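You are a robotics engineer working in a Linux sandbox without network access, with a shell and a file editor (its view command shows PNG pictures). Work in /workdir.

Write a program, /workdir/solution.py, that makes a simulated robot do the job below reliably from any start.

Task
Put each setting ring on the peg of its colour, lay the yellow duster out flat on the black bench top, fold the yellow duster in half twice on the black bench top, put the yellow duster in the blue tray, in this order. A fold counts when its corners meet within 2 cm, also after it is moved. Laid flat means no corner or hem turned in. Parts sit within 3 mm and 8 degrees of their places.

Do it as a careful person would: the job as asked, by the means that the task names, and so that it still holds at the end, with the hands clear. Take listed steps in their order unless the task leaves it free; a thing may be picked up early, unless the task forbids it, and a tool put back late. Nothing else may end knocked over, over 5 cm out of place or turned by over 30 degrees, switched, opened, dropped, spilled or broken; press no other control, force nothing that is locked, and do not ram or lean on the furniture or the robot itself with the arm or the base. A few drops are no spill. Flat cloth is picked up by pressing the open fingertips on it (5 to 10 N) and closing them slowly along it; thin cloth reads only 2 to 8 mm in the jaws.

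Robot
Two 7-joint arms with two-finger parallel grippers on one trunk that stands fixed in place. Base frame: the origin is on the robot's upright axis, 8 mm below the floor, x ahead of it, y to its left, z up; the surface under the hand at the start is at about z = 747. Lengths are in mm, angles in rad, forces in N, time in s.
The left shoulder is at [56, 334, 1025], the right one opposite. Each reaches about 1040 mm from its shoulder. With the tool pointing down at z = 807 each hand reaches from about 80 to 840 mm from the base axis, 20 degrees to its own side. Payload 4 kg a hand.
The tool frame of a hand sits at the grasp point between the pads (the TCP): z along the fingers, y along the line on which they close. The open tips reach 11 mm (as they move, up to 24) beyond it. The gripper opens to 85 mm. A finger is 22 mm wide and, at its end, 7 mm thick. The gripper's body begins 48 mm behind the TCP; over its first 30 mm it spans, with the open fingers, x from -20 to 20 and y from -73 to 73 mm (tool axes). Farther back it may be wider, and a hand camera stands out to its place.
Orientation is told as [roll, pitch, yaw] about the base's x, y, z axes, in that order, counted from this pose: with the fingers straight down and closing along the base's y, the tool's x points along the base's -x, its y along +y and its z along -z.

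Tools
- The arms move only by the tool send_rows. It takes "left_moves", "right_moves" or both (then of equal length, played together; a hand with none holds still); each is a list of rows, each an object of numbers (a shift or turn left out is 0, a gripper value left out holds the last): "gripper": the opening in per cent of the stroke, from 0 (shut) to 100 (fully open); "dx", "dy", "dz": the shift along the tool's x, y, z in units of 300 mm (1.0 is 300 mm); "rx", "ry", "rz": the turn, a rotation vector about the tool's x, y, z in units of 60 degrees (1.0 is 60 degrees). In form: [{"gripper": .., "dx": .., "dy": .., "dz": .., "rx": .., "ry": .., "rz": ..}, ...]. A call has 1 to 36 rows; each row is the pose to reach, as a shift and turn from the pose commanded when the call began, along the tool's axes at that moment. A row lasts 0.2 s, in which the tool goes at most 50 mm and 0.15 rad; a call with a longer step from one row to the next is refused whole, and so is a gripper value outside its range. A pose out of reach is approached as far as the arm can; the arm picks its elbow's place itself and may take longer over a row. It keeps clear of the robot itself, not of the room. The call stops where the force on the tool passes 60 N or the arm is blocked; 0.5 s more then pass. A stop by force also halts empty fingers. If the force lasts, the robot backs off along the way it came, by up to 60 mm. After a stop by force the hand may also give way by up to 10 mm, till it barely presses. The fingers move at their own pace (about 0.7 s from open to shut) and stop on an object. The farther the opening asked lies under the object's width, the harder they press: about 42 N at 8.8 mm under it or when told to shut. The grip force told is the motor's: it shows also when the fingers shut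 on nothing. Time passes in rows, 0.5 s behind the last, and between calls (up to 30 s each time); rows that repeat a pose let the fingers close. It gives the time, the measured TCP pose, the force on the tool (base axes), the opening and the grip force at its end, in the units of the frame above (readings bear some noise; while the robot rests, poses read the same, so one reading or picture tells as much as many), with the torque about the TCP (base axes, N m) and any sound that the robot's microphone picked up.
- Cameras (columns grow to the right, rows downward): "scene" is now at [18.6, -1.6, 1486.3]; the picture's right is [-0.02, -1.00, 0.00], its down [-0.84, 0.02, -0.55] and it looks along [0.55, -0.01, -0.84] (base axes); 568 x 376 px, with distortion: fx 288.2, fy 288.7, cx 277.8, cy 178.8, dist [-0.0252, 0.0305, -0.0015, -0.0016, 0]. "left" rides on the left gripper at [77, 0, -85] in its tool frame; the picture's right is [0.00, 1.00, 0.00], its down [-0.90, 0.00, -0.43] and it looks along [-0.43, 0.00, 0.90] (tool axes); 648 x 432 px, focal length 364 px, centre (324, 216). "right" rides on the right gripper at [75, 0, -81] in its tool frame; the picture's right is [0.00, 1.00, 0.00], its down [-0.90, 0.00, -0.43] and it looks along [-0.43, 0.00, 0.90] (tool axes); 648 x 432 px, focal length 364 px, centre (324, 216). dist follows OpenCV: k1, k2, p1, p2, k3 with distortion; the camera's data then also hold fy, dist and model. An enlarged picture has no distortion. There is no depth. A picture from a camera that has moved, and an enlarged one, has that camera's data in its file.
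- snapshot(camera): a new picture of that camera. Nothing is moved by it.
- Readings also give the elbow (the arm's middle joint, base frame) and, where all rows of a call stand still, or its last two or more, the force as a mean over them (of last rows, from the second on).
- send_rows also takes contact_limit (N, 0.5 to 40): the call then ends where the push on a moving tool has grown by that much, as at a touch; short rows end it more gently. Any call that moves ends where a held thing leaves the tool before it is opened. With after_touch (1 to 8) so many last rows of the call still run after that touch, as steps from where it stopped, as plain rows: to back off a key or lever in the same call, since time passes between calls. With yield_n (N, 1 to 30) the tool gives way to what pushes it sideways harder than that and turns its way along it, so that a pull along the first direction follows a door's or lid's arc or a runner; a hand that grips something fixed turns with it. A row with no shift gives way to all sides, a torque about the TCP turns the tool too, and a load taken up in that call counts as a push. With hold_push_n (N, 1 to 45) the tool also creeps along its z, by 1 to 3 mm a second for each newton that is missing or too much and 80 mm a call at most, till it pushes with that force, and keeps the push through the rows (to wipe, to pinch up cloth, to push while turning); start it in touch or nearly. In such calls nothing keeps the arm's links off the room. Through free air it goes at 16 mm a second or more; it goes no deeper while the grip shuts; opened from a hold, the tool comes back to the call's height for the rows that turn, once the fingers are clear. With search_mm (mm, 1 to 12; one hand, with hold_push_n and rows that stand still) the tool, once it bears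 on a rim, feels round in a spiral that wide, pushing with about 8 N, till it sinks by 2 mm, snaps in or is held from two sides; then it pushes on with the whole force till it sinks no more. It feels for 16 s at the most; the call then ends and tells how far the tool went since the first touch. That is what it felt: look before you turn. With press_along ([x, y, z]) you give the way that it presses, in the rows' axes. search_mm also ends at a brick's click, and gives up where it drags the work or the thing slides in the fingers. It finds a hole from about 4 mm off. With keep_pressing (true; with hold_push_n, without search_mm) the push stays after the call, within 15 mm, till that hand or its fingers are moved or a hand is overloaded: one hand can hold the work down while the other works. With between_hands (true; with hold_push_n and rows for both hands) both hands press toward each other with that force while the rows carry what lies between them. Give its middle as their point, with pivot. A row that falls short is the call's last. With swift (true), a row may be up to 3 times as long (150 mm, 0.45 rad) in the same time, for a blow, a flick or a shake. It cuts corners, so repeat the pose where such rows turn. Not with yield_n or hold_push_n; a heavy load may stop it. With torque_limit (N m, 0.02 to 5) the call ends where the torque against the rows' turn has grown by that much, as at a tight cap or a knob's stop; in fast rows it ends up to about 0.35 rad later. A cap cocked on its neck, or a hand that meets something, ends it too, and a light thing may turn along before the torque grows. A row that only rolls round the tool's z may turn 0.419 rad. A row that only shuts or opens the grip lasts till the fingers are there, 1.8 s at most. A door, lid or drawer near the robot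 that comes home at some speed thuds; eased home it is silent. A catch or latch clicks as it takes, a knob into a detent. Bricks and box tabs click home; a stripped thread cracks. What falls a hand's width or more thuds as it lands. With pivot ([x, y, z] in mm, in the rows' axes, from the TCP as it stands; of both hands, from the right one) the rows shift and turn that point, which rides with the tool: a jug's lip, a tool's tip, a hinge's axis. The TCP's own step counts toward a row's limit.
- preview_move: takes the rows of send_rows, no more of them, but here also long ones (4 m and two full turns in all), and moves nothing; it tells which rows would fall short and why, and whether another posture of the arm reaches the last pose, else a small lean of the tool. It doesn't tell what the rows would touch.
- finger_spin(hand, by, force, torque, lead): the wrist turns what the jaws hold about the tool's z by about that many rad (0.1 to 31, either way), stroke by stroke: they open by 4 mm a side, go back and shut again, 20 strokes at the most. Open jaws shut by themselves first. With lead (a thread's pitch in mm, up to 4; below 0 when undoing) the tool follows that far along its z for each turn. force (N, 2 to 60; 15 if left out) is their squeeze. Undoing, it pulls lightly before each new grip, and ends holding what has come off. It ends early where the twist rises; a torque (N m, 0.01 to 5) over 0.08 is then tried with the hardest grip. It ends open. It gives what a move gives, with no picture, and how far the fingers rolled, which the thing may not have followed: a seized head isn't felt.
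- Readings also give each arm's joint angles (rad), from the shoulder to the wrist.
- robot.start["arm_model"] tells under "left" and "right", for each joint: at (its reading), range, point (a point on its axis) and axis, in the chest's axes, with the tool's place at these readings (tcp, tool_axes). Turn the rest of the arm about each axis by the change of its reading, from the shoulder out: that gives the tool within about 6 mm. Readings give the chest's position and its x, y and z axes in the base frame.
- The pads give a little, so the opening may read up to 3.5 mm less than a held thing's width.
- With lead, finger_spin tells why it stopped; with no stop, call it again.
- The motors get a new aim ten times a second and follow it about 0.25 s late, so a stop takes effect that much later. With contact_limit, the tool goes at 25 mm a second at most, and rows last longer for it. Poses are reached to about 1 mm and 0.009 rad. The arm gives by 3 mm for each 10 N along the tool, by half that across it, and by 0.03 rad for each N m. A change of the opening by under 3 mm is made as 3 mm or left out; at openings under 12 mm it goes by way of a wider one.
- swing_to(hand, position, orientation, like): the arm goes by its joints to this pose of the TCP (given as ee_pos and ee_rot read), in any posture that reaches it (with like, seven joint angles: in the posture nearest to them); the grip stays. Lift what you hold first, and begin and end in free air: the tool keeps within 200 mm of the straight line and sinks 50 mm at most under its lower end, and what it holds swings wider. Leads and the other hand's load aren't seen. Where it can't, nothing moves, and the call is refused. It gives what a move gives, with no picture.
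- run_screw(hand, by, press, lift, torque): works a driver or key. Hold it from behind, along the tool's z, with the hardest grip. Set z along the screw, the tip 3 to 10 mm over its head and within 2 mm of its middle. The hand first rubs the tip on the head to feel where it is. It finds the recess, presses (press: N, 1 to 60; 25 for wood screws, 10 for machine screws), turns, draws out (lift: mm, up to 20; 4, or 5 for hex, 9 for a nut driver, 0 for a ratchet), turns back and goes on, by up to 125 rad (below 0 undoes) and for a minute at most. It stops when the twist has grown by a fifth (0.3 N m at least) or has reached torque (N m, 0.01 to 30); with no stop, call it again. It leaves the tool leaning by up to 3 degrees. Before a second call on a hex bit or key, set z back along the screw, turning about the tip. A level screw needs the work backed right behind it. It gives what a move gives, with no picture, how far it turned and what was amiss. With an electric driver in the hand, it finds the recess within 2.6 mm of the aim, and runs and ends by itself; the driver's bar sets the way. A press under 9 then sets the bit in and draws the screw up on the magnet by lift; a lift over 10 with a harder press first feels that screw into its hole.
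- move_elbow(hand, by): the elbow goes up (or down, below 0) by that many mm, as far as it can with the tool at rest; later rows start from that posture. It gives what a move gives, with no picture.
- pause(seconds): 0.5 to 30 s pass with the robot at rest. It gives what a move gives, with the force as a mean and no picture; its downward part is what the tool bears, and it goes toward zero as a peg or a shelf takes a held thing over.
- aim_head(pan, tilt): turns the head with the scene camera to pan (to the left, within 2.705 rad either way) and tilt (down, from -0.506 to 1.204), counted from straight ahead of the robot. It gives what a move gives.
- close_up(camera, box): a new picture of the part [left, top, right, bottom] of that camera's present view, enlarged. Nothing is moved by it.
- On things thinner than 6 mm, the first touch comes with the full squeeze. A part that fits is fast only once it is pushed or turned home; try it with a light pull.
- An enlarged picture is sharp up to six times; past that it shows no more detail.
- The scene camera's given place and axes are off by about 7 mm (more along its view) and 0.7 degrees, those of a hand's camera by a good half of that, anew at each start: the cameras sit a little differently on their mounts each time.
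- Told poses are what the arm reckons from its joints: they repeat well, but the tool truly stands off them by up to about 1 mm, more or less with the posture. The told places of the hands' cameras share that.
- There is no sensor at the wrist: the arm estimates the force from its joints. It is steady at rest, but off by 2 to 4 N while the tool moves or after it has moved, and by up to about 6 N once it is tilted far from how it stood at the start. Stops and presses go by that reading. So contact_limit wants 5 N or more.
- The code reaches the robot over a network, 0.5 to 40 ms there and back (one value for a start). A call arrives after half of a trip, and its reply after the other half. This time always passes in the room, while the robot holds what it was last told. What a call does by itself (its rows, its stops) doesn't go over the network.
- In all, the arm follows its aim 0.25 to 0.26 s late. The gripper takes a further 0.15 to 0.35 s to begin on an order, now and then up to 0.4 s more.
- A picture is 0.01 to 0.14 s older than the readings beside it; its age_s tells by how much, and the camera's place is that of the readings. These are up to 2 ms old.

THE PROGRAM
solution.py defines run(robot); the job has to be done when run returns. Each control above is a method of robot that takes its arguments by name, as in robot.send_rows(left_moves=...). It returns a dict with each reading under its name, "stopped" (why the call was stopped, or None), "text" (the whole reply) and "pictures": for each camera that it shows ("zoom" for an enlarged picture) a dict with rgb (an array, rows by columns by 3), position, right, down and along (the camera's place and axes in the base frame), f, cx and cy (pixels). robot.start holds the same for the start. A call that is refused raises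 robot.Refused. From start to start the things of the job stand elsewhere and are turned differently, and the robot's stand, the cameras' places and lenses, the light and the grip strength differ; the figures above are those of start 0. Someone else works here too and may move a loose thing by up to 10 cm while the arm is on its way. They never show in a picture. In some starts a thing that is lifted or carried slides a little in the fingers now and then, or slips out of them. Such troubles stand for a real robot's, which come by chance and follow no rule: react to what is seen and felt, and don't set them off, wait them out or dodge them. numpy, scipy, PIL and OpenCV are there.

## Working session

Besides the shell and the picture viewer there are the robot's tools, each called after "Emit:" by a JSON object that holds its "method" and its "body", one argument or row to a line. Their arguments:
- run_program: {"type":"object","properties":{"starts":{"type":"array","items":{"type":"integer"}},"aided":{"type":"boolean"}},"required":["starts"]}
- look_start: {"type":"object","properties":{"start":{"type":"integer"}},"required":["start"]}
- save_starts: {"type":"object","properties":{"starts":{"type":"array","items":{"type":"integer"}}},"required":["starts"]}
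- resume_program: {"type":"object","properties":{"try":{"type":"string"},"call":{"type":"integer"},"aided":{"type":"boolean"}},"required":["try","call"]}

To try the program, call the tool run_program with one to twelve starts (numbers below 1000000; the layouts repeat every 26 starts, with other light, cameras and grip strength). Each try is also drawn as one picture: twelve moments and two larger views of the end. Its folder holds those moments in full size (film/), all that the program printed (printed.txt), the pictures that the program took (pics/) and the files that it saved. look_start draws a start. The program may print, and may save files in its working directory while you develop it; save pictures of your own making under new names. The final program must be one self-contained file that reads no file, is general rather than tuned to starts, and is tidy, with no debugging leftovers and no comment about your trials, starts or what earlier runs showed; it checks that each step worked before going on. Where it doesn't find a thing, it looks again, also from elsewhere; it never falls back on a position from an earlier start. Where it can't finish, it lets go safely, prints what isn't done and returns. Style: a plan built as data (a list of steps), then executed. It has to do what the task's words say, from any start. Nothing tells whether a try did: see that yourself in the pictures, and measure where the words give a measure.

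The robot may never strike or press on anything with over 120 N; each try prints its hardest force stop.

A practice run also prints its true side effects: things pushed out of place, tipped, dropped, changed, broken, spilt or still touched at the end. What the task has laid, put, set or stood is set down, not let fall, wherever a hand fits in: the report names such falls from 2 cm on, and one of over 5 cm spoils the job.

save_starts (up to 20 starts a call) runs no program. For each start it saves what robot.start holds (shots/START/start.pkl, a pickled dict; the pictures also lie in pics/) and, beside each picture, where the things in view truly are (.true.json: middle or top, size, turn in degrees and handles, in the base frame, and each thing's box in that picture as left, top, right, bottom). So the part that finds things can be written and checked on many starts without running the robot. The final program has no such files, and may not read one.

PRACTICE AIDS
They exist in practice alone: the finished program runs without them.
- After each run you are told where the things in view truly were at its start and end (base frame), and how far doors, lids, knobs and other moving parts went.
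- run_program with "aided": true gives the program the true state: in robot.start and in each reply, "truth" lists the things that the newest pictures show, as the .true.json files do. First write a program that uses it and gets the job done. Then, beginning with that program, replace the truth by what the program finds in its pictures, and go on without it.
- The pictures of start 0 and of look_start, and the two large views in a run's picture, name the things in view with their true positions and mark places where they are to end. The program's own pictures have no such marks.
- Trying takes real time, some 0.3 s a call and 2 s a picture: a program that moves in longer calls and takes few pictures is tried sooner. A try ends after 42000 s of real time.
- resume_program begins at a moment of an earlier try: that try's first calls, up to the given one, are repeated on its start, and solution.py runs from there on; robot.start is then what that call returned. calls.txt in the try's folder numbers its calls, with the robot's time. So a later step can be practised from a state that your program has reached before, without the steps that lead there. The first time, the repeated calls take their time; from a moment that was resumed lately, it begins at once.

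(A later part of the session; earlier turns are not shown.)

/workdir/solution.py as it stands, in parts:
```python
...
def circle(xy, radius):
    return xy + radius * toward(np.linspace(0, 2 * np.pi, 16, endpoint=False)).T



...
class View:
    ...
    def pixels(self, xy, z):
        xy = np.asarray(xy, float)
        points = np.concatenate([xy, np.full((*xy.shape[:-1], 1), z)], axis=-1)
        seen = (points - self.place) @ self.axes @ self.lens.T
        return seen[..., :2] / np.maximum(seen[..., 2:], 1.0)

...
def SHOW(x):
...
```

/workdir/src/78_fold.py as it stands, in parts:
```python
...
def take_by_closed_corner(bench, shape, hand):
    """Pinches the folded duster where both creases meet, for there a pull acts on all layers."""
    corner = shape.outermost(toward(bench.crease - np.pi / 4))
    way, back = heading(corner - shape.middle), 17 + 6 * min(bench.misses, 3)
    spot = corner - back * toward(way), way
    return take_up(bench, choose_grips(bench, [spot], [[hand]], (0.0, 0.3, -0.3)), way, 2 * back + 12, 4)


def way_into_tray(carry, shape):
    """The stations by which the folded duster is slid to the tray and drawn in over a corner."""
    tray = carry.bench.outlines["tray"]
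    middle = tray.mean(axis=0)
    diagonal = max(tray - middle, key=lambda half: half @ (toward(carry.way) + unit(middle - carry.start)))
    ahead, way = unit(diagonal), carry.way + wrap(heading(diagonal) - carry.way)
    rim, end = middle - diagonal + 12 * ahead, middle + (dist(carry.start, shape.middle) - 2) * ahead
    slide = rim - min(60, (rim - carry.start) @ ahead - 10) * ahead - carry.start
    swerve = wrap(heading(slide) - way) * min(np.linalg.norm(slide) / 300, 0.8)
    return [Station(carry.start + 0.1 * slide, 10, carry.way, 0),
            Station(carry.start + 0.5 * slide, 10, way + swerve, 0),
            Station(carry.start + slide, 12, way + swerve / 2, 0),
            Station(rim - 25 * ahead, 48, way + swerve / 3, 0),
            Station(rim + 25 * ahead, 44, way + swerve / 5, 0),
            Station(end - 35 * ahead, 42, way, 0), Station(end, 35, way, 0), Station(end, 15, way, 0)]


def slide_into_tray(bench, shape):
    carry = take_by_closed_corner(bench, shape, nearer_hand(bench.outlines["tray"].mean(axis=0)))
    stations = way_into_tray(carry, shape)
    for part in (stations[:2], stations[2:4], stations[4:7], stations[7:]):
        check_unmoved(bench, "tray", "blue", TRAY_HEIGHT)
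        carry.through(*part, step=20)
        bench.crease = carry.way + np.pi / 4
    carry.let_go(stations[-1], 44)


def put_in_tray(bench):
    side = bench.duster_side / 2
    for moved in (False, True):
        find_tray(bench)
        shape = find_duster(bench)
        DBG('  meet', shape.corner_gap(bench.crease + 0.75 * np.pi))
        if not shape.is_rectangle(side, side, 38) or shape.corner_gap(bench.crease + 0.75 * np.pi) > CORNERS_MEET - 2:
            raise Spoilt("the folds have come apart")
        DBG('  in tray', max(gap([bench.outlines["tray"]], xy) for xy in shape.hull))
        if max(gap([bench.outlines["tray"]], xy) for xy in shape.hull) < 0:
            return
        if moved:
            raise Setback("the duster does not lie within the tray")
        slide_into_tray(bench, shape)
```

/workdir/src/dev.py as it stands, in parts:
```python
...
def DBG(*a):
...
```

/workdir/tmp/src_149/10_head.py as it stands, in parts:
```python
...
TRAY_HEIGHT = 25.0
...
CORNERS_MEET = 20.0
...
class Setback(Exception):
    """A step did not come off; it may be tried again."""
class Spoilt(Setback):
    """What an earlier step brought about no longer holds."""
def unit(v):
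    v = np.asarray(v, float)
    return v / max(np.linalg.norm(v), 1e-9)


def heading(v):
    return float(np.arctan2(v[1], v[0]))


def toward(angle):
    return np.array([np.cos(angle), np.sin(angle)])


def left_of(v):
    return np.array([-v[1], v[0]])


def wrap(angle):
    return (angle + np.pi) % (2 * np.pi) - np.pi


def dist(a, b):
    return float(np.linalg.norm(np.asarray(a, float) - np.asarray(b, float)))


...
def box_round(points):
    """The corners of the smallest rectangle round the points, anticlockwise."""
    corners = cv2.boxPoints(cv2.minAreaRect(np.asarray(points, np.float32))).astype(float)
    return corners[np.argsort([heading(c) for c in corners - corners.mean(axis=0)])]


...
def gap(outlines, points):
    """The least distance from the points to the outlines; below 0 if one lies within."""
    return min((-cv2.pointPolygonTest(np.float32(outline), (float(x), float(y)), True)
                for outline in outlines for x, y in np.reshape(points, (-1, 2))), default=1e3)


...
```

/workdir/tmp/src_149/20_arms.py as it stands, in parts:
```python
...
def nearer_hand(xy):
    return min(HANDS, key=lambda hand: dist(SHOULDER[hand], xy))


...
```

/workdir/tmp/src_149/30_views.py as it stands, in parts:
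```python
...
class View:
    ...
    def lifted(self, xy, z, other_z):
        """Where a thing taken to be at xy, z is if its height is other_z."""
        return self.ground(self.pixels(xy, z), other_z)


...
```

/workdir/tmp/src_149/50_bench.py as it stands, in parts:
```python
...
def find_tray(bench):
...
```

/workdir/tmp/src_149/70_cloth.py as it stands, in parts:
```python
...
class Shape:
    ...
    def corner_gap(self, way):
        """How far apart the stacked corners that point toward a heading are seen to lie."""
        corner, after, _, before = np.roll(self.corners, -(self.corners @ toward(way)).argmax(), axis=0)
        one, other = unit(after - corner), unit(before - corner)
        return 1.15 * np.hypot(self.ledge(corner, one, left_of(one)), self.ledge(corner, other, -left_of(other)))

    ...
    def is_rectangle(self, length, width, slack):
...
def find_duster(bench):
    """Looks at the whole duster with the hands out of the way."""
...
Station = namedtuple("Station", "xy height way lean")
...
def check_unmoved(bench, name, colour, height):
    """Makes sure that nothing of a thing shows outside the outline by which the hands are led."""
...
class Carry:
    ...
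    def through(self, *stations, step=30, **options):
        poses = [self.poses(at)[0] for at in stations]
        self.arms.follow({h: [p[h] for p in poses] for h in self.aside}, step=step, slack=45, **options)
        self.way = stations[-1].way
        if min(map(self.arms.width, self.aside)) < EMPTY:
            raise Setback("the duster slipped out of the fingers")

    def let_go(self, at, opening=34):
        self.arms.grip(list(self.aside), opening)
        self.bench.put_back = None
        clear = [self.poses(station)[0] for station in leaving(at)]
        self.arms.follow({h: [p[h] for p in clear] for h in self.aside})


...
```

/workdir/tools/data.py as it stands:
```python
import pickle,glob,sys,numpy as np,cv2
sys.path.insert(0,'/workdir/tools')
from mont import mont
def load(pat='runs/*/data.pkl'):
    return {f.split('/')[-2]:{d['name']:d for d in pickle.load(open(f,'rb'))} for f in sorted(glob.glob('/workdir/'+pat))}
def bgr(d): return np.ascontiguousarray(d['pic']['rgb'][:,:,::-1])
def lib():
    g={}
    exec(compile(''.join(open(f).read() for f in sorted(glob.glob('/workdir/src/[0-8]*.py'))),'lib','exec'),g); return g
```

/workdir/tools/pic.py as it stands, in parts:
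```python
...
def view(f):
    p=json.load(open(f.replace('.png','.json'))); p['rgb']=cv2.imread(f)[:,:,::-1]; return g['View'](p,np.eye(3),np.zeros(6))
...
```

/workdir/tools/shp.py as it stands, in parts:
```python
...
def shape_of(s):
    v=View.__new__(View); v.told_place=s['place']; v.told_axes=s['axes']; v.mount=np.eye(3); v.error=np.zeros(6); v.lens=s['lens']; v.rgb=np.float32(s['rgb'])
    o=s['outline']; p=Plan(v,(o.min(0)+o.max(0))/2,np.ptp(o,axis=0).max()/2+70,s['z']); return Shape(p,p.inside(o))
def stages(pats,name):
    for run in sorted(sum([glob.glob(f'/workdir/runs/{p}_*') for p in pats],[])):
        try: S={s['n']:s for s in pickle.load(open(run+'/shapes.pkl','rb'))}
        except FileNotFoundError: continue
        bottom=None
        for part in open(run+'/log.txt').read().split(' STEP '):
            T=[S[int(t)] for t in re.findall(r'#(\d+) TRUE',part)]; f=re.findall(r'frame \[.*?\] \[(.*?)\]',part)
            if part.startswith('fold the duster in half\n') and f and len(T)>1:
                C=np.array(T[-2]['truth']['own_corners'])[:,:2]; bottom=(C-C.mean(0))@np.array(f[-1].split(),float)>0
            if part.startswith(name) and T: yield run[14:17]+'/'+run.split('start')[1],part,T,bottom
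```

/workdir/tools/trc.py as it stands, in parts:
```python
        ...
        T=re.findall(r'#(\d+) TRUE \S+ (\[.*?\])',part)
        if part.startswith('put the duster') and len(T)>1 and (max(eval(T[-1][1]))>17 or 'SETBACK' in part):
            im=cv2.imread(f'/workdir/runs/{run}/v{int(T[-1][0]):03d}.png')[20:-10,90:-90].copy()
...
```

View /workdir/tmp/a.png

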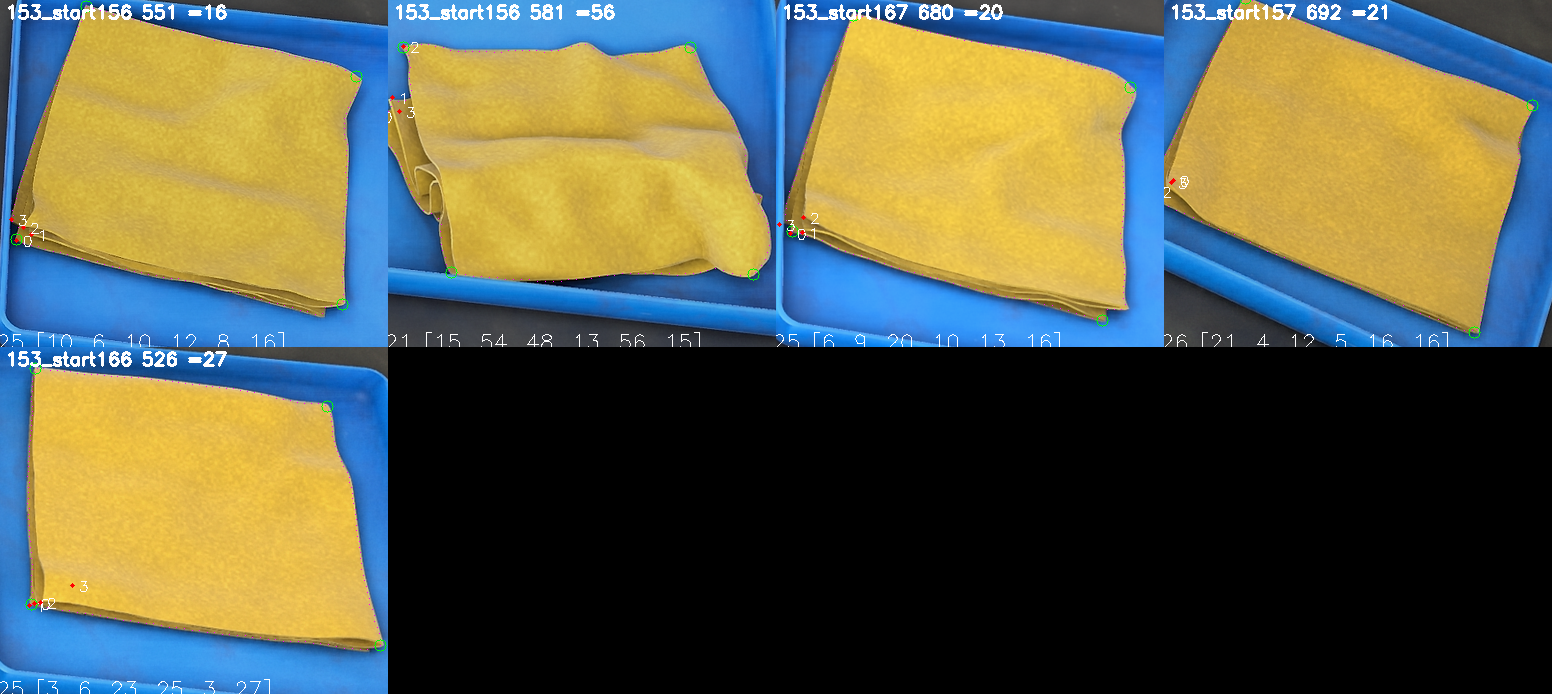

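```bash
cd /workdir && export PYTHONPATH=$PYTHONPATH:tools; cat tools/shp.py; ls runs/153_start156 | head -30; cat > tools/lag.py <<'X'
import sys,base64
from shp import *
R=[]
for run in sorted(sum([glob.glob(f'/workdir/runs/{p}_*') for p in sys.argv[1:]],[])):
    S={s['n']:s for s in pickle.load(open(run+'/shapes.pkl','rb'))}
    for part in open(run+'/log.txt').read().split(' STEP '):
        T=re.findall(r'#(\d+) TRUE',part); it=re.findall(r'in tray (\S+)',part)
        if part.startswith('put the duster') and len(T)>1 and it and float(it[0])>100:
            P=re.findall(r'send_ \d+ .*?\| r (\[.*?\]) y(\S+)',part[part.index('pinch')-200:])
            X=np.array([eval(p[0])[:2] for p in P]); Y=[float(p[1]) for p in P]
            o0,o1=S[int(T[0])]['outline'],S[int(T[-1])]['outline']
            m0,m1=box_round(o0).mean(0),box_round(o1).mean(0)
            start,a,b,end=X[0],X[1],X[2],X[3]
            ahead=unit(end-b); way=heading(ahead); slide=(a-start)*2
            sw=wrap(heading(slide)-way)
            path=[start,start+slide,b,end]
            out=[]
            for L in (130,160,190):
                tail=start-L*unit(start-m0)
                for p,q in zip(path,path[1:]):
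                    for xy in np.linspace(p,q,30): tail=xy-L*unit(xy-tail)
                out.append(np.degrees(wrap(heading(end-tail)-way)))
            mid=end-(dist(start,m0)-2)*ahead
            lag=np.degrees(wrap(heading(end-m1)-way)); bx=box_round(o1); rot=np.degrees(wrap(4*(heading(bx[2]-bx[0])-way))/4)
            print(run[14:],'start %4.0f slide %4.0f at %4.0f'%(np.degrees(wrap(heading(start-m0)-way)),np.linalg.norm(slide),np.degrees(sw)),'model %5.1f %5.1f %5.1f'%tuple(out),'lag %5.1f rot %5.1f'%(lag,rot),'off %4.0f %4.0f'%((m1-mid)@ahead,(m1-mid)@left_of(ahead)),it[-1])
X
python3 tools/lag.py 143 149 153
```

```text
import pickle,glob,re,numpy as np,cv2
from data import lib
G=lib(); G['DBG']=lambda *a:None; G['SHOW']=lambda *a:None; globals().update({k:v for k,v in G.items() if not k.startswith('__')})
def shape_of(s):
    v=View.__new__(View); v.told_place=s['place']; v.told_axes=s['axes']; v.mount=np.eye(3); v.error=np.zeros(6); v.lens=s['lens']; v.rgb=np.float32(s['rgb'])
    o=s['outline']; p=Plan(v,(o.min(0)+o.max(0))/2,np.ptp(o,axis=0).max()/2+70,s['z']); return Shape(p,p.inside(o))
def stages(pats,name):
    for run in sorted(sum([glob.glob(f'/workdir/runs/{p}_*') for p in pats],[])):
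        try: S={s['n']:s for s in pickle.load(open(run+'/shapes.pkl','rb'))}
        except FileNotFoundError: continue
        bottom=None
        for part in open(run+'/log.txt').read().split(' STEP '):
            T=[S[int(t)] for t in re.findall(r'#(\d+) TRUE',part)]; f=re.findall(r'frame \[.*?\] \[(.*?)\]',part)
            if part.startswith('fold the duster in half\n') and f and len(T)>1:
                C=np.array(T[-2]['truth']['own_corners'])[:,:2]; bottom=(C-C.mean(0))@np.array(f[-1].split(),float)>0
            if part.startswith(name) and T: yield run[14:17]+'/'+run.split('start')[1],part,T,bottom
calls.txt
film
film.png
log.txt
pics
printed.txt
shapes.pkl
solution.py
state140.txt
state212.txt
state226.txt
state239.txt
state277.txt
state292.txt
state307.txt
state495.txt
state508.txt
state521.txt
state551.txt
state581.txt
state645.txt
state654.txt
state668.txt
v029.png
v143.png
v156.png
v161.png
v176.png
v185.png
v197.png
143_start130 start   58 slide    2 at  147 model  19.3  24.2  28.2 lag -134.2 rot  44.2 off  249  148 -21.97
143_start136 start    5 slide  206 at  -47 model  -2.8  -4.0  -4.8 lag  -5.9 rot  -0.2 off   10   10 -24.11
143_start137 start   26 slide    1 at -142 model   2.0   3.3   4.6 lag -167.5 rot   8.6 off  315   47 -11.68
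143_start138 start   16 slide    1 at  122 model   2.8   3.8   4.7 lag 164.6 rot -13.2 off  300  -54 -23.88
143_start139 start   32 slide    1 at -170 model   6.2   8.3  10.2 lag 155.0 rot -24.8 off  293  -87 -14.02
149_start131 start   23 slide    1 at  143 model   2.9   4.2   5.5 lag 176.3 rot   2.4 off  294  -13 -18.8
149_start132 start   67 slide    1 at  130 model  15.3  21.0  25.8 lag -115.2 rot -28.3 off  192  190 -15.84
149_start133 start   55 slide    0 at  102 model  26.2  30.5  33.6 lag -124.0 rot -33.1 off  214  167 -24.79
149_start134 start   63 slide    3 at  114 model  12.2  17.4  21.8 lag -115.8 rot -35.7 off  189  187 -7.1
149_start140 start   27 slide    2 at   94 model   3.1   4.9   6.6 lag -150.7 rot  26.0 off  277  101 -17.23
149_start141 start   44 slide    3 at  155 model   6.2   9.4  12.2 lag -139.1 rot  41.0 off  250  134 -22.33
149_start142 start   21 slide    1 at   87 model   2.4   3.9   5.2 lag -158.7 rot  21.8 off  301   76 -21.13
149_start144 start   19 slide    2 at   88 model   0.8   1.8   2.8 lag -151.5 rot  27.0 off  289  103 -14.54
149_start145 start   24 slide    1 at  120 model   1.4   2.7   4.0 lag -147.9 rot  40.1 off  271  111 -16.77
149_start161 start   13 slide    0 at   55 model   3.2   4.1   4.9 lag 164.7 rot -26.5 off  297  -53 -0.53
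149_start162 start    4 slide  148 at  -52 model  -2.7  -3.6  -4.3 lag  -3.5 rot   4.8 off   12    6 -20.58
153_start156 start  121 slide    1 at  103 model  85.3  92.1  96.8 lag -66.3 rot   9.3 off   22  188 3.51
153_start157 start   23 slide    2 at  133 model   2.9   4.3   5.6 lag 179.0 rot  -2.5 off  297   -4 -30.33
153_start157 start   34 slide    1 at  158 model   4.3   6.3   8.2 lag -178.6 rot   2.2 off  312    5 -22.85
153_start158 start   46 slide    1 at  176 model  10.3  14.1  17.4 lag -130.8 rot  42.0 off  232  153 -14.79
153_start159 start   81 slide    1 at  125 model  29.1  36.0  41.5 lag -96.2 rot -17.7 off  129  208 -8.96
153_start159 start   73 slide    2 at  138 model  40.2  45.3  49.1 lag -102.3 rot -18.1 off  147  201 -16.57
153_start160 start   49 slide    1 at  148 model  16.7  20.9  24.3 lag -125.7 rot -35.3 off  232  169 -24.36
153_start160 start   58 slide    3 at  100 model  11.5  16.2  20.3 lag -125.3 rot -37.6 off  214  165 -27.55
153_start163 start   19 slide    2 at   89 model   1.3   2.2   3.2 lag -175.2 rot   2.7 off  310   17 549.54
153_start163 start   30 slide    0 at   77 model   2.0   3.4   4.8 lag -164.1 rot  14.0 off  314   59 -16.85
153_start165 start   31 slide    1 at  130 model  11.3  13.6  15.5 lag 150.4 rot -21.9 off  290 -102 -19.3
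153_start166 start   32 slide    0 at   17 model   2.9   4.8   6.7 lag -147.8 rot  27.5 off  290  113 -13.87
153_start166 start   31 slide    2 at  138 model   2.8   4.7   6.5 lag -148.0 rot  24.8 off  287  114 -8.14
153_start167 start   42 slide    2 at  110 model   6.7   9.9  12.8 lag -137.5 rot  40.8 off  252  140 -21.07
153_start167 start   50 slide    1 at  172 model   7.9  11.6  15.0 lag -128.2 rot  37.1 off  234  167 1.18
153_start169 start   21 slide    1 at   89 model   5.1   6.9   8.4 lag -157.9 rot  21.4 off  288   77 360.51
153_start169 start   35 slide    2 at  100 model  10.0  12.9  15.3 lag -145.9 rot  32.1 off  270  118 -22.35
153_start171 start   16 slide    2 at   98 model   1.1   2.2   3.2 lag -156.6 rot  21.1 off  287   82 -20.66
```

```bash
cd /workdir && export PYTHONPATH=$PYTHONPATH:tools; sed -i "s/part\[part.index('pinch')-200:\]/part[part.rindex('>> ',0,part.index('pinch')):]/" tools/lag.py; python3 tools/lag.py 143 149 153 | sort -k14 -n
```

```text
143_start130 start   14 slide  117 at  -70 model  -2.5  -3.0  -3.2 lag  -3.2 rot  -0.2 off   13    5 -21.97
143_start136 start    5 slide  206 at  -47 model  -2.8  -4.0  -4.8 lag  -5.9 rot  -0.2 off   10   10 -24.11
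143_start137 start   17 slide  271 at  -13 model  -0.6  -0.7  -0.7 lag  -9.9 rot  -0.1 off   22   14 -11.68
143_start138 start   32 slide  240 at   20 model   2.0   3.2   4.4 lag  -1.5 rot   2.9 off   10    2 -23.88
143_start139 start   60 slide  226 at   35 model   3.5   5.8   8.2 lag  -5.6 rot   2.6 off   15    9 -14.02
149_start131 start   25 slide  252 at    2 model   0.5   1.0   1.6 lag   5.3 rot   3.9 off    6   -8 -18.8
149_start132 start    4 slide  179 at  -84 model  -5.1  -6.8  -7.9 lag  -3.5 rot  -1.6 off   17    5 -15.84
149_start133 start   -1 slide   82 at  -83 model  -3.2  -4.1  -4.7 lag  -1.9 rot   1.7 off   12    3 -24.79
149_start134 start    4 slide  187 at  -81 model  -5.0  -6.7  -7.9 lag -11.8 rot  -4.8 off   12   18 -7.1
149_start140 start    1 slide  194 at  -37 model  -2.4  -3.4  -4.2 lag  -6.9 rot  -0.5 off   13   10 -17.23
149_start141 start    4 slide  199 at  -54 model  -3.8  -5.2  -6.2 lag  -0.4 rot   0.2 off   14    1 -22.33
149_start142 start    1 slide  178 at  -30 model  -1.7  -2.4  -2.9 lag  -3.5 rot   2.0 off   19    5 -21.13
149_start144 start   -6 slide  264 at  -33 model  -2.6  -3.8  -4.8 lag  -7.6 rot   1.2 off   24   10 -14.54
149_start145 start   -7 slide  245 at  -41 model  -3.2  -4.7  -5.9 lag  -1.5 rot   8.6 off   15    2 -16.77
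149_start161 start   36 slide  224 at   29 model   2.8   4.4   6.0 lag -16.0 rot  -3.9 off    9   26 -0.53
149_start162 start    4 slide  148 at  -52 model  -2.7  -3.6  -4.3 lag  -3.5 rot   4.8 off   12    6 -20.58
153_start156 start   13 slide   81 at  -83 model  -2.6  -2.7  -2.5 lag -13.2 rot  -8.2 off   11   22 3.51
153_start157 start   25 slide  237 at    0 model   0.5   1.0   1.6 lag  -0.1 rot  -1.4 off    6    0 -30.33
153_start157 start   32 slide  235 at   -3 model   0.4   0.9   1.5 lag   0.1 rot   0.8 off   13   -0 -22.85
153_start158 start    1 slide  148 at  -68 model  -3.8  -5.1  -6.1 lag  -7.2 rot  -4.0 off    9   11 -14.79
153_start159 start    1 slide  152 at  -86 model  -5.6  -7.2  -8.2 lag  -9.6 rot  -7.2 off   14   16 -8.96
153_start159 start   -1 slide   88 at  -84 model  -3.8  -4.7  -5.4 lag  -8.4 rot  -2.0 off   12   13 -16.57
153_start160 start    3 slide  178 at  -77 model  -4.7  -6.3  -7.4 lag   1.0 rot  -2.7 off    8   -2 -27.55
153_start160 start   -4 slide  109 at  -85 model  -3.7  -5.0  -6.0 lag  -1.4 rot   1.0 off   14    2 -24.36
153_start163 start   16 slide  282 at   -7 model  -0.1  -0.1   0.0 lag  -2.1 rot  -1.2 off   15    3 549.54
153_start163 start   17 slide  292 at  -18 model  -1.0  -1.4  -1.6 lag  -5.7 rot   0.4 off   21    9 -16.85
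153_start165 start   60 slide  136 at   41 model   4.1   6.7   9.5 lag   2.0 rot   6.8 off   12   -3 -19.3
153_start166 start    2 slide  226 at  -40 model  -2.6  -3.7  -4.6 lag  -5.3 rot  -2.5 off   19    8 -13.87
153_start166 start    3 slide  232 at  -38 model  -2.6  -3.6  -4.5 lag  -7.8 rot  -4.1 off   21   12 -8.14
153_start167 start    2 slide  182 at  -56 model  -3.5  -4.8  -5.8 lag  -4.5 rot   0.2 off   13    7 -21.07
153_start167 start    5 slide  191 at  -62 model  -3.8  -5.2  -6.3 lag -15.6 rot  -8.1 off   16   24 1.18
153_start169 start    0 slide  106 at  -38 model  -1.7  -2.2  -2.7 lag  -1.7 rot   0.0 off    9    3 360.51
153_start169 start    4 slide  104 at  -54 model  -2.2  -2.9  -3.4 lag  -6.3 rot   0.5 off   12    9 -22.35
153_start171 start   -6 slide  194 at  -33 model  -2.3  -3.3  -4.2 lag  -1.4 rot  -1.8 off   17    2 -20.66
```

```bash
cd /workdir && export PYTHONPATH=$PYTHONPATH:tools; python3 - <<'X'
from shp import *
R=[]
for name,part,T,b in stages(['12*','13*','14*','15*'],'put the duster'):
    m=re.findall(r'misfit (\S+) blunt (\S+) wavy (\S+) area (\S+)',part); g=re.findall(r'meet (\S+)',part)
    if len(m)>1 and g:
        C=np.array(T[-1]['truth']['own_corners'],float); R.append((round(np.linalg.norm(C[:,None]-C,axis=2).max()),round(float(g[-1])),*[float(x) for x in m[-1]],name))
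for r in sorted(R): print('%d gap %d misfit %.0f blunt %.0f wavy %.0f area %.2f %s'%r)
X
```

```text
7 gap 7 misfit 11 blunt 11 wavy 7 area 1.00 153/160
8 gap 8 misfit 5 blunt 9 wavy 9 area 1.01 153/166
8 gap 13 misfit 16 blunt 16 wavy 16 area 0.97 149/145
9 gap 4 misfit 5 blunt 4 wavy 3 area 1.01 153/165
9 gap 9 misfit 9 blunt 11 wavy 6 area 1.00 153/159
9 gap 9 misfit 9 blunt 12 wavy 8 area 0.99 153/158
9 gap 10 misfit 4 blunt 13 wavy 13 area 1.00 149/140
9 gap 11 misfit 4 blunt 16 wavy 9 area 1.02 149/144
10 gap 5 misfit 10 blunt 13 wavy 10 area 1.01 149/132
10 gap 12 misfit 19 blunt 18 wavy 7 area 0.96 153/160
11 gap 10 misfit 9 blunt 18 wavy 9 area 1.02 149/162
11 gap 11 misfit 7 blunt 14 wavy 6 area 1.03 143/137
11 gap 11 misfit 13 blunt 12 wavy 6 area 1.00 153/167
12 gap 4 misfit 7 blunt 11 wavy 5 area 1.03 143/139
13 gap 5 misfit 7 blunt 7 wavy 6 area 1.03 143/138
13 gap 8 misfit 6 blunt 11 wavy 5 area 1.00 123/106
13 gap 8 misfit 9 blunt 9 wavy 7 area 0.99 143/136
13 gap 9 misfit 10 blunt 12 wavy 8 area 1.02 123/107
13 gap 12 misfit 17 blunt 19 wavy 10 area 1.00 153/169
14 gap 4 misfit 8 blunt 13 wavy 13 area 0.99 153/171
14 gap 7 misfit 8 blunt 11 wavy 6 area 1.01 143/130
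14 gap 9 misfit 5 blunt 15 wavy 11 area 1.00 123/108
14 gap 16 misfit 23 blunt 16 wavy 11 area 0.95 153/157
15 gap 15 misfit 19 blunt 15 wavy 8 area 0.99 149/133
16 gap 11 misfit 9 blunt 15 wavy 7 area 1.03 149/134
16 gap 12 misfit 8 blunt 11 wavy 6 area 1.01 153/159
16 gap 24 misfit 19 blunt 22 wavy 12 area 0.98 123/119
17 gap 6 misfit 4 blunt 10 wavy 10 area 1.02 149/142
17 gap 11 misfit 12 blunt 14 wavy 10 area 1.02 153/156
17 gap 21 misfit 25 blunt 27 wavy 12 area 0.98 123/109
18 gap 20 misfit 21 blunt 20 wavy 10 area 0.97 149/141
20 gap 12 misfit 11 blunt 19 wavy 9 area 1.03 153/167
20 gap 15 misfit 8 blunt 10 wavy 5 area 1.04 153/163
21 gap 5 misfit 9 blunt 7 wavy 3 area 1.00 153/157
21 gap 17 misfit 19 blunt 17 wavy 10 area 1.04 149/161
21 gap 22 misfit 15 blunt 19 wavy 10 area 0.99 153/169
22 gap 20 misfit 24 blunt 23 wavy 15 area 0.95 149/131
23 gap 19 misfit 12 blunt 12 wavy 9 area 1.03 123/113
26 gap 24 misfit 12 blunt 18 wavy 9 area 1.02 153/163
28 gap 7 misfit 8 blunt 11 wavy 5 area 1.05 153/166
56 gap 15 misfit 32 blunt 29 wavy 19 area 0.80 153/156
```

```bash
cd /workdir && export PYTHONPATH=$PYTHONPATH:tools; cp -r src tmp/src_153; python3 - <<'X'
from ed import *
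import inspect; print(inspect.getsource(cut))
s=open('src/78_fold.py').read()
s=s[:s.index('def way_into_tray')]+'''def way_into_tray(carry, shape):
    """The stretches by which the folded duster is slid to the tray and drawn in over a corner. It
    trails to the side from which it came, and the last station makes up for that."""
    tray = carry.bench.outlines["tray"]
    middle = tray.mean(axis=0)
    diagonal = max(tray - middle, key=lambda half: half @ (toward(carry.way) + unit(middle - carry.start)))
    ahead, way = unit(diagonal), carry.way + wrap(heading(diagonal) - carry.way)
    rim = middle - diagonal + 12 * ahead
    slide = rim - min(60, (rim - carry.start) @ ahead - 10) * ahead - carry.start
    slant = wrap(heading(slide) - way)
    swerve = slant * min(np.linalg.norm(slide) / 300, 0.8)
    end = middle + (dist(carry.start, shape.middle) - 6) * ahead + 7 * slant * left_of(ahead)
    return [[Station(carry.start + 0.1 * slide, 10, carry.way, 0),
             Station(carry.start + 0.5 * slide, 10, way + swerve, 0)],
            [Station(carry.start + slide, 12, way + swerve / 2, 0),
             Station(rim - 25 * ahead, 48, way + swerve / 3, 0)],
            [Station(rim + 25 * ahead, 44, way + swerve / 5, 0),
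             Station(end - 35 * ahead, 42, way, 0), Station(end, 35, way, 0)],
            [Station(end, 15, way, 0)]]


def way_within_tray(carry, shape):
    """The stretch by which a duster that lies over the tray's rim is drawn to the middle."""
    end = carry.start + carry.bench.outlines["tray"].mean(axis=0) - shape.middle
    return [[Station(xy, height, carry.way, 0) for xy, height in ((carry.start, 35), (end, 35), (end, 15))]]


def slide_into_tray(bench, shape):
    tray = bench.outlines["tray"]
    carry = take_by_closed_corner(bench, shape, nearer_hand(tray.mean(axis=0)))
    stretches = (way_within_tray if gap([tray], carry.start) < 0 else way_into_tray)(carry, shape)
    for stations in stretches:
        check_unmoved(bench, "tray", "blue", TRAY_HEIGHT)
        carry.through(*stations, step=20)
        bench.crease = carry.way + np.pi / 4
    carry.let_go(stretches[-1][-1], 44)


def is_in_tray(bench, shape):
    top = [shape.plan.view.lifted(xy, shape.plan.z, bench.z + TRAY_HEIGHT / 2) for xy in shape.hull]
    DBG('  in tray', max(gap([bench.outlines["tray"]], xy) for xy in top))
    return max(gap([bench.outlines["tray"]], xy) for xy in top) < 2


def put_in_tray(bench):
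    side = bench.duster_side / 2
    for moved in (False, True):
        find_tray(bench)
        shape = find_duster(bench)
        apart_by = shape.corner_gap(bench.crease + 0.75 * np.pi)
        DBG('  meet', apart_by)
        if not shape.is_rectangle(side, side, 28) or apart_by > CORNERS_MEET - 2:
            raise Spoilt("the folds have come apart")
        if is_in_tray(bench, shape):
            return
        if moved:
            raise Setback("the duster does not lie within the tray")
        slide_into_tray(bench, shape)
'''
open('src/78_fold.py','w').write(s)
X
cat tools/lint.py; cat src/60_rings.py
```

```text
def cut(p,a,b,new):
    p='/workdir/src/'+p; s=open(p).read(); i=s.index(a); j=s.index(b,i) if b else len(s); open(p,'w').write(s[:i]+new+s[j:])

import dis,builtins,sys
src=open('/workdir/solution.py').read(); code=compile(src,'solution.py','exec'); g={}; exec(code,g)
def walk(c):
    for i in dis.get_instructions(c):
        if i.opname=='LOAD_GLOBAL' and i.argval not in g and not hasattr(builtins,i.argval): print('UNDEFINED',i.argval,'in',c.co_name)
    for k in c.co_consts:
        if hasattr(k,'co_code'): walk(k)
walk(code)


# ---------------------------------------------------------------------------------------------
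# The setting rings
# ---------------------------------------------------------------------------------------------

Hold = namedtuple("Hold", "lean take_yaw put_yaw")
CARRY_HEIGHT = STAND_HEIGHT + 10


def rings_in(bench, view, xy, half, scale):
    rings = loose_rings(Plan(view, xy, half, bench.z + RING_HEIGHT, scale))
    return [ring for ring in rings if gap([bench.outlines["stand"]], ring.xy) > 5]


def find_rings(bench, colours=COLOURS):
    """Looks over the bench till the loose rings of these colours are found."""
    missing = set(colours)
    for view, xy in bench.search():
        for ring in rings_in(bench, view, xy, 270, 1.6):
            if ring.colour in missing:
                bench.rings[ring.colour] = ring, view, view.pixels(ring.xy, bench.z + RING_HEIGHT)
                bench.outlines[ring.colour] = circle(ring.xy, ring.radius)
                bench.radii[ring.colour] = ring.radius
                missing.discard(ring.colour)
        if not missing:
            return
    raise Setback(f"no loose {' or '.join(sorted(missing))} ring was found")


def ring_pose(xy, foot, yaw, lean):
    """The pose in which the pads are round a ring that stands at xy on the level `foot`."""
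    return tip_pose(xy - 5 * np.sin(lean) * toward(yaw), foot + 1.5 + 11 * np.sin(lean), yaw,
                    lean * toward(yaw))


def choose_hold(hand, radius, take, put):
    """How to hold a ring so that the arm reaches, and the fingers have room, where it is taken and
    where it is put; each of these is a place, its level and the outlines in the way there."""
    def best_yaw(lean, xy, foot, obstacles):
        def merit(yaw):
            fingers = [xy + side * (radius + out) * left_of(toward(yaw))
                       for side in (-1, 1) for out in (12, 32)]
            p = ring_pose(xy, foot, yaw, lean)
            reach = min(ease(hand, p), ease(hand, shifted(p, dz=CLEAR_HEIGHT)))
            return (min(reach, 45) + 5 * min(reach, 10) + 3 * min(gap(obstacles, fingers), 25)
                    - 2 * abs(yaw - easy_yaw(hand, xy)))

        return max((merit(yaw), yaw) for yaw in easy_yaw(hand, xy) + np.linspace(-2.7, 2.7, 55))

    holds = []
    for lean in np.arange(0, 0.8, 0.1):
        (taking, take_yaw), (putting, put_yaw) = best_yaw(lean, *take), best_yaw(lean, *put)
        holds.append((taking + putting - 25 * lean, Hold(lean, take_yaw, put_yaw)))
    return max(holds)[1]


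def hover_over_ring(bench, colour):
    """Brings the open fingers over the ring, following it if it has been moved."""
    hand, top = bench.ring_hand, bench.z + RING_HEIGHT
    ring, first_view, pixel = bench.rings.pop(colour)
    del bench.outlines[colour]
    peg = (bench.pegs[colour].xy, bench.z + BLOCK_HEIGHT,
           [circle(p.xy, p.radius - 4) for c, p in bench.pegs.items() if c != colour])
    high = True
    for _ in range(8):
        if high:
            hold = choose_hold(hand, ring.radius, (ring.xy, bench.z, bench.others()), peg)
        over = ring_pose(ring.xy, bench.z + (95 if high else 30), hold.take_yaw, hold.lean)
        direct = dist(bench.arms.position(hand)[:2], over[:2]) < 20
        bench.go({hand: over}, 0 if direct else CLEAR_HEIGHT, opening=2 * ring.radius + 16)
        view = bench.eyes.whole(hand)
        near = rings_in(bench, view, ring.xy, 150, 2.5)
        rim = rim_near(Plan(view, ring.xy, 40, top, 4), ring.xy, ring.radius, 3.0)
        same = [r for r in near if r.colour == colour or dist(r.xy, ring.xy) < 15]
        same = [r for r in same + [rim] * (rim.support > 0.6) if abs(r.radius - ring.radius) < 1]
        for other in near:
            if other.colour in bench.rings:
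                bench.outlines[other.colour] = circle(other.xy, other.radius)
        if not same:
            raise Setback(f"the {colour} ring is no longer where it was seen")
        still, ring = dist(same[0].xy, ring.xy) < (15 if high else 5), same[0]
        if still and not high:
            if dist(first_view.ground(pixel, top), ring.xy) < 12 and first_view.error is bench.overview.error:
                bench.landmarks.append((first_view, pixel, ring.xy, top))
            bench.radii[colour] = ring.radius
            return ring, hold
        high = not still
    raise Setback(f"the {colour} ring does not stay in one place")


def route(bench, start, goal):
    """A corner by way of which a low load passes as little over other things as it can, and the
    height at which to carry it."""
    steps, shares = np.arange(-240, 241, 20), np.linspace(0, 1, 30)[:, None]
    corners = ((start + goal) / 2 + grid_of(steps, steps))[:, None]
    legs, room, cost = [end + shares * (corners - end) for end in (start, goal)], bench.room(), 0
    for leg in legs:
        heap = np.array([gap([bench.outlines["duster"]], line[::3]) for line in leg])
        toll = np.clip(35 - room(leg), 0, None).mean(axis=1) / 4
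        cost += np.linalg.norm(leg[:, -1] - leg[:, 0], axis=1) * (1 + toll) + 5 * np.clip(70 - heap, 0, 70)
    best = cost.argmin()
    low = gap([bench.outlines["duster"]], [leg[best, 5:] for leg in legs]) > 25
    return corners[best, 0], CARRY_HEIGHT if low else CLEAR_HEIGHT


def carry_ring(bench, goal):
    here = bench.arms.pose(bench.ring_hand)
    start, end = tip_of(here)[:2], tip_of(goal)[:2]
    corner, height = route(bench, start, end)
    between = here + (goal - here) * dist(start, corner) / (dist(start, corner) + dist(corner, end) + 1)
    way = [here, shifted(between, corner - tip_of(between)[:2]), goal]
    raised = [shifted(p, dz=max(0, bench.z + height - tip_of(p)[2])) for p in way]
    bench.arms.move(bench.ring_hand, *raised, goal, step=30)


def free_place(bench, near):
    """A bare place on the bench, close to the given one and in easy reach of the hand."""
    steps = np.arange(-250, 251, 10)
    places = near + grid_of(steps, steps)
    reach = np.linalg.norm(places - SHOULDER[bench.ring_hand], axis=1)
    merit = (10 * np.minimum(bench.room()(places[None])[0], 70) - np.linalg.norm(places - near, axis=1)
             - 3 * np.abs(reach - np.clip(reach, 300, 620)))
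    return places[merit.argmax()]


def set_ring_down(bench):
    """Stands the ring that the hand holds, if it still does, on a bare place of the bench."""
    arms, hand = bench.arms, bench.ring_hand
    if arms.holds(hand):
        here = arms.pose(hand)
        xy = free_place(bench, tip_of(here)[:2])
        over = within_reach(hand, xy, bench.z + CARRY_HEIGHT, here[3], here[4:])[1]
        carry_ring(bench, over)
        arms.move(hand, shifted(over, dz=-CARRY_HEIGHT), step=4, contact_limit=7)
        arms.grip([hand], arms.width(hand) + 20)
    bench.put_back = None


def line_up(bench, colour, ring, hold, offset):
    """Sees the held ring and its peg in one picture, and returns the pose that seats the ring.
    `offset` is where the ring's top was when it was gripped, in the tool's axes."""
    arms, hand, foot = bench.arms, bench.ring_hand, bench.z + BLOCK_HEIGHT
    peg = bench.pegs[colour]
    beside = peg.xy + 22 * toward(hold.put_yaw)
    carry_ring(bench, ring_pose(beside, bench.z + CARRY_HEIGHT, hold.put_yaw, hold.lean))
    view = bench.eyes.whole(hand)
    top = arms.position(hand) + arms.axes(hand) @ offset
    held = rim_near(Plan(view, top, 40, top[2], 5), top[:2], ring.radius, 3.0)
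    plan = Plan(view, peg.xy, 45, foot, 4)
    disc = peg_discs(plan).get(colour) or rim_near(plan, peg.xy, peg.radius, 3.0)
    DBG('held', held.xy - top[:2], held.radius - ring.radius, held.support, 'disc', disc.xy - peg.xy, disc.radius - peg.radius, disc.support)
    if held.support < 0.5 or dist(held.xy, top[:2]) > 1.2 or abs(held.radius - ring.radius) > 1.2:
        raise Setback(f"the {colour} ring has shifted in the fingers")
    if disc.support < 0.5 or dist(disc.xy, peg.xy) > 12:
        raise Setback("the peg stand is no longer where it was seen")
    bench.note_pegs({c: p._replace(xy=p.xy + disc.xy - peg.xy) for c, p in bench.pegs.items()})
    return shifted(arms.pose(hand), disc.xy - held.xy, foot + RING_HEIGHT - top[2])


def slide_on(bench, seated):
    """Lowers the held ring over the peg till it stands on the block."""
    arms, hand = bench.arms, bench.ring_hand
    above = shifted(seated, dz=CARRY_HEIGHT - BLOCK_HEIGHT)
    arms.move(hand, above, step=12)
    arms.settle({hand: above})
    arms.move(hand, shifted(seated, dz=0.5), step=2.5, contact_limit=7)
    DBG('slide', arms.position(hand) - seated[:3], arms.force(hand))
    short = arms.position(hand)[2] - seated[2]
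    if short > 2:
        search = {"search_mm": 4} if short > 14 else {}
        arms.call("send_rows", **{hand + "_moves": [{}] * 5}, hold_push_n=8, **search)
        DBG('search', arms.position(hand) - seated[:3], arms.force(hand))
    if arms.position(hand)[2] > seated[2] + 12:
        arms.move(hand, above)
        raise Setback("the ring did not go down the peg")


def is_shaded(bench, view, peg):
    """Whether the pale part round a peg is uneven, as a ring is and a bare white disc is not."""
    plan = Plan(view, peg.xy, 30, bench.z + BLOCK_HEIGHT, 4)
    pin = hull_of([*circle(peg.xy, 5), *circle(view.lifted(peg.xy, bench.z + STAND_HEIGHT, plan.z), 5)])
    disc = plan.inside(circle(peg.xy, peg.radius)) & ~plan.inside(pin)
    light = (plan.saturation < 0.2) & (plan.value > 0.5 * plan.value[disc].max())
    shades = plan.value[disc & plan.shaped(light, cv2.MORPH_ERODE, 4)]
    return len(shades) > 50 and np.percentile(shades, 10) < 0.9 * np.percentile(shades, 90)


def sits_on_peg(bench, view, colour):
    peg, radius = bench.pegs[colour], bench.radii[colour]
    plan = Plan(view, peg.xy, 40, bench.z + BLOCK_HEIGHT + RING_HEIGHT, 4)
    least = 0.45 if colour == "white" and is_shaded(bench, view, peg) else 0.72
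    rims = (rim_near(plan, xy, radius, 2.5) for xy in (peg.xy, *circle(peg.xy, 4)[::2]))
    return any(rim.support > least and dist(rim.xy, peg.xy) < 7 and abs(rim.radius - radius) < 1.2 for rim in rims)


def look_at_peg(bench, colour):
    """Whether the ring is on its peg, as seen from up to three sides."""
    return any(sits_on_peg(bench, bench.look_down(bench.ring_hand, bench.pegs[colour].xy, 200, spin), colour)
               for spin in (0.0, 1.5, -1.5))


def stray_in(bench, plan, colour):
    """The middle and the outline of something that is pale or of the ring's colour, has about
    its size and is no known thing; None if there is no such thing."""
    radius, known = bench.radii[colour], np.zeros(plan.seen.shape, bool)
    odd = pale(plan) if colour == "white" else pale(plan) | plan.coloured(colour)
    for c in {colour, "white", *bench.seated}:
        peg = bench.pegs[c]
        levels = [(peg.radius + 2, BLOCK_HEIGHT), (8, STAND_HEIGHT)]
        levels += [(bench.radii[c] + 3, BLOCK_HEIGHT + RING_HEIGHT)] * (c in bench.seated)
        known |= plan.inside(hull_of([plan.view.lifted(xy, bench.z + height, plan.z)
                                      for size, height in levels for xy in circle(peg.xy, size)]))
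    known |= bench.room("stand")(plan.grid) < 12
    for patch in plan.patches(plan.shaped(plan.shaped(odd & ~known, cv2.MORPH_CLOSE, 4), cv2.MORPH_OPEN, 7), 180):
        box = box_round(plan.grid[patch])
        if 1.4 * radius < np.linalg.norm(length_and_width(box)[0]) < 2 * radius + 14:
            votes = np.float32(plan.inside(hull_of(plan.grid[patch]))) * 2 - ~known
            fit = cv2.filter2D(votes, -1, np.float32(plan.disc(2 * radius)))
            return plan.grid[fit >= fit.max() - 4 * radius * plan.scale ** 2].mean(axis=0), box
    return None


def tip_ring_over(bench, xy, axis, radius):
    """Takes a ring that stands on its rim, tilts it past its balance and lets it settle."""
    def merit(poses):
        reach = min(ease(hand, shifted(p, dz=up)) for p in poses for up in (0, CLEAR_HEIGHT))
        return min(reach, 40) - abs(poses[0][3] - easy_yaw(hand, xy))

    arms, hand = bench.arms, bench.ring_hand
    take, put = max(([tip_pose(xy - 10 * lean * toward(axis), bench.z + 6, wound(hand, xy, yaw), lean * toward(axis))
                      for lean in leans]
                     for yaw in (axis, axis + np.pi) for leans in ((-0.4, 0.4), (0, 0.7), (0, -0.7))), key=merit)
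    bench.go({hand: shifted(take, dz=45)}, opening=2 * radius + 26)
    arms.move(hand, take, step=4, contact_limit=6)
    arms.grip([hand], 2 * radius + 3, 4, 4)
    arms.move(hand, shifted(take, dz=14), shifted(put, dz=14))
    arms.move(hand, put, step=4, contact_limit=6)
    arms.grip([hand], 2 * radius + 16)
    arms.rise([hand], 45, step=20)


def rescue_ring(bench, colour, xy):
    """Stands a ring that lies on the stand, leans on it or lies on its side back on the bench."""
    arms, hand, radius = bench.arms, bench.ring_hand, bench.radii[colour]
    arms.grip([hand], STROKE)
    for _ in range(2):
        stray = stray_in(bench, Plan(bench.look_down(hand, xy, 220), xy, 50, bench.z + 24, 3), colour)
        if stray is None:
            return False
        xy, box = stray
    length, width = length_and_width(box)
    DBG('stray', xy, np.linalg.norm([length, width], axis=1), gap([bench.outlines["stand"]], xy))
    if gap([bench.outlines["stand"]], xy) > radius + 15:
        if np.linalg.norm(width) > 0.8 * np.linalg.norm(length):
            return False
        tip_ring_over(bench, xy, heading(width), radius)
        return True
    foot = bench.z + BLOCK_HEIGHT * (gap([bench.outlines["stand"]], xy) < 0)
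    pegs = [circle(peg.xy, bench.radii[c] if c in bench.seated else 5) for c, peg in bench.pegs.items()]
    spot = (xy, foot, pegs if foot > bench.z else bench.others())
    hold = choose_hold(hand, radius, spot, spot)
    round_it = ring_pose(xy, foot, hold.take_yaw, hold.lean)
    bench.go({hand: shifted(round_it, dz=45)}, opening=2 * radius + 16)
    arms.move(hand, round_it, step=4, contact_limit=6)
    arms.rise([hand], 1.5)
    bench.put_back = partial(set_ring_down, bench)
    arms.grip([hand], 2 * radius + 3, 4, 4)
    arms.rise([hand], STAND_HEIGHT, step=10)
    set_ring_down(bench)
    return True


def regain_ring(bench, colour):
    """Finds a ring that has been lost sight of: on its peg, or else ready to be taken again."""
    bench.seated.discard(colour)
    view = follow_stand(bench)
    middle = bench.outlines["stand"].mean(axis=0)
    stray = stray_in(bench, Plan(view, middle, 150, bench.z + 24, 2), colour)
    if sits_on_peg(bench, view, colour) and look_at_peg(bench, colour):
        return bench.seated.add(colour)
    if stray and gap([bench.outlines["stand"]], stray[0]) < bench.radii[colour]:
        rescue_ring(bench, colour, stray[0])
    with contextlib.suppress(Setback):
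        return find_rings(bench, [colour])
    if look_at_peg(bench, colour):
        return bench.seated.add(colour)
    for view, xy in bench.search(near=middle):
        stray = stray_in(bench, Plan(view, xy, 200, bench.z + RING_HEIGHT, 1.6), colour)
        if stray and rescue_ring(bench, colour, stray[0]):
            break
        bench.rest()
    return find_rings(bench, [colour])


def put_ring(bench, colour):
    if colour not in bench.rings:
        regain_ring(bench, colour)
    if colour in bench.seated:
        return
    arms, hand, top = bench.arms, bench.ring_hand, bench.z + RING_HEIGHT
    ring, hold = hover_over_ring(bench, colour)
    DBG(colour, ring, hold)
    round_it = ring_pose(ring.xy, bench.z, hold.take_yaw, hold.lean)
    arms.move(hand, shifted(round_it, dz=20), round_it, step=5, contact_limit=8)
    if arms.position(hand)[2] > round_it[2] + 3:
        raise Setback(f"the fingers met something beside the {colour} ring")
    bench.put_back = partial(set_ring_down, bench)
    arms.grip([hand], 2 * ring.radius + 3, 2 * ring.radius - 10, 2 * ring.radius - 10)
    held = rim_near(Plan(bench.eyes.whole(hand), ring.xy, 40, top, 5), ring.xy, ring.radius, 3.0)
    DBG('width', arms.width(hand), held.xy - ring.xy, held.radius - ring.radius, held.support)
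    if abs(arms.width(hand) + 1.5 - 2 * ring.radius) > 4 or held.support < 0.5:
        raise Setback(f"the {colour} ring is not in the fingers")
    offset = arms.axes(hand).T @ ([*held.xy, top] - arms.position(hand))
    slide_on(bench, line_up(bench, colour, held, hold, offset))
    arms.grip([hand], 2 * ring.radius + 10)
    bench.put_back = None
    arms.rise([hand], 45, step=20)
    if not sits_on_peg(bench, bench.eyes.whole(hand), colour):
        raise Setback(f"the {colour} ring is not seen on its peg")
    bench.seated.add(colour)


def check_rings(bench):
    """Makes sure that every ring is still on its peg, and puts back any that is not."""
    bench.rest()
    view = follow_stand(bench)
    for colour in COLOURS:
        if not (sits_on_peg(bench, view, colour) or look_at_peg(bench, colour)):
            put_ring(bench, colour)
    bench.rest()
```

```bash
cd /workdir && export PYTHONPATH=$PYTHONPATH:tools; cat > tools/final.sh <<'X'
#!/bin/bash
cd /workdir; python3 - <<'Y'
import glob,re
parts=[''.join(l for l in open(f) if not re.match(r'\s*(DBG|SHOW)\(',l)).strip('\n') for f in sorted(glob.glob('src/[0-8]*.py'))]
open('solution.py','w').write('\n\n\n'.join(parts)+'\n')
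Y
python3 tools/lint.py; grep -n 'DBG\|SHOW' solution.py; wc solution.py
X
chmod +x tools/final.sh; cat > tools/ears.py <<'X'
import sys
from shp import *
ims=[]
def crop(s,c,txt):
    v=shape_of(s).plan.view; u=v.pixels(c[:2],c[2]); h=36
    im=cv2.resize(cv2.getRectSubPix(s['rgb'],(2*h,2*h),(float(u[0]),float(u[1]))),None,fx=3.5,fy=3.5,interpolation=cv2.INTER_CUBIC)[:,:,::-1].copy()
    cv2.circle(im,(126,126),2,(0,0,255),-1); cv2.putText(im,txt,(3,14),0,0.45,(255,255,255),1); return im
for name,part,T,bottom in stages(sys.argv[1:],'fold the duster in half\n'):
    if 'runway' in part and len(T)>1:
        C=np.array(T[-1]['truth']['own_corners'],float); D=np.linalg.norm(C[:,None]-C,axis=2)+np.eye(4)*999; C0=np.array(T[-2]['truth']['own_corners'],float)
        for i in np.flatnonzero(bottom):
            if 15<D[i].min()<40:
                j=D[i].argmin()
                ims+=[crop(T[-2],C0[i],f'{name} flat z{C0[i,2]-T[-2]["z"]:.0f}'),crop(T[-1],C[i],f'F1 {D[i].min():.0f} z{C[i,2]-T[-2]["z"]:.0f} top z{C[j,2]-T[-2]["z"]:.0f}')]
while len(ims)%6: ims.append(ims[0]*0)
cv2.imwrite('/workdir/tmp/a.png',np.vstack([np.hstack(ims[i:i+6]) for i in range(0,len(ims),6)]))
X
python3 tools/ears.py '12*' '13*' '14*' '15*'
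```

```text
(no output)
```

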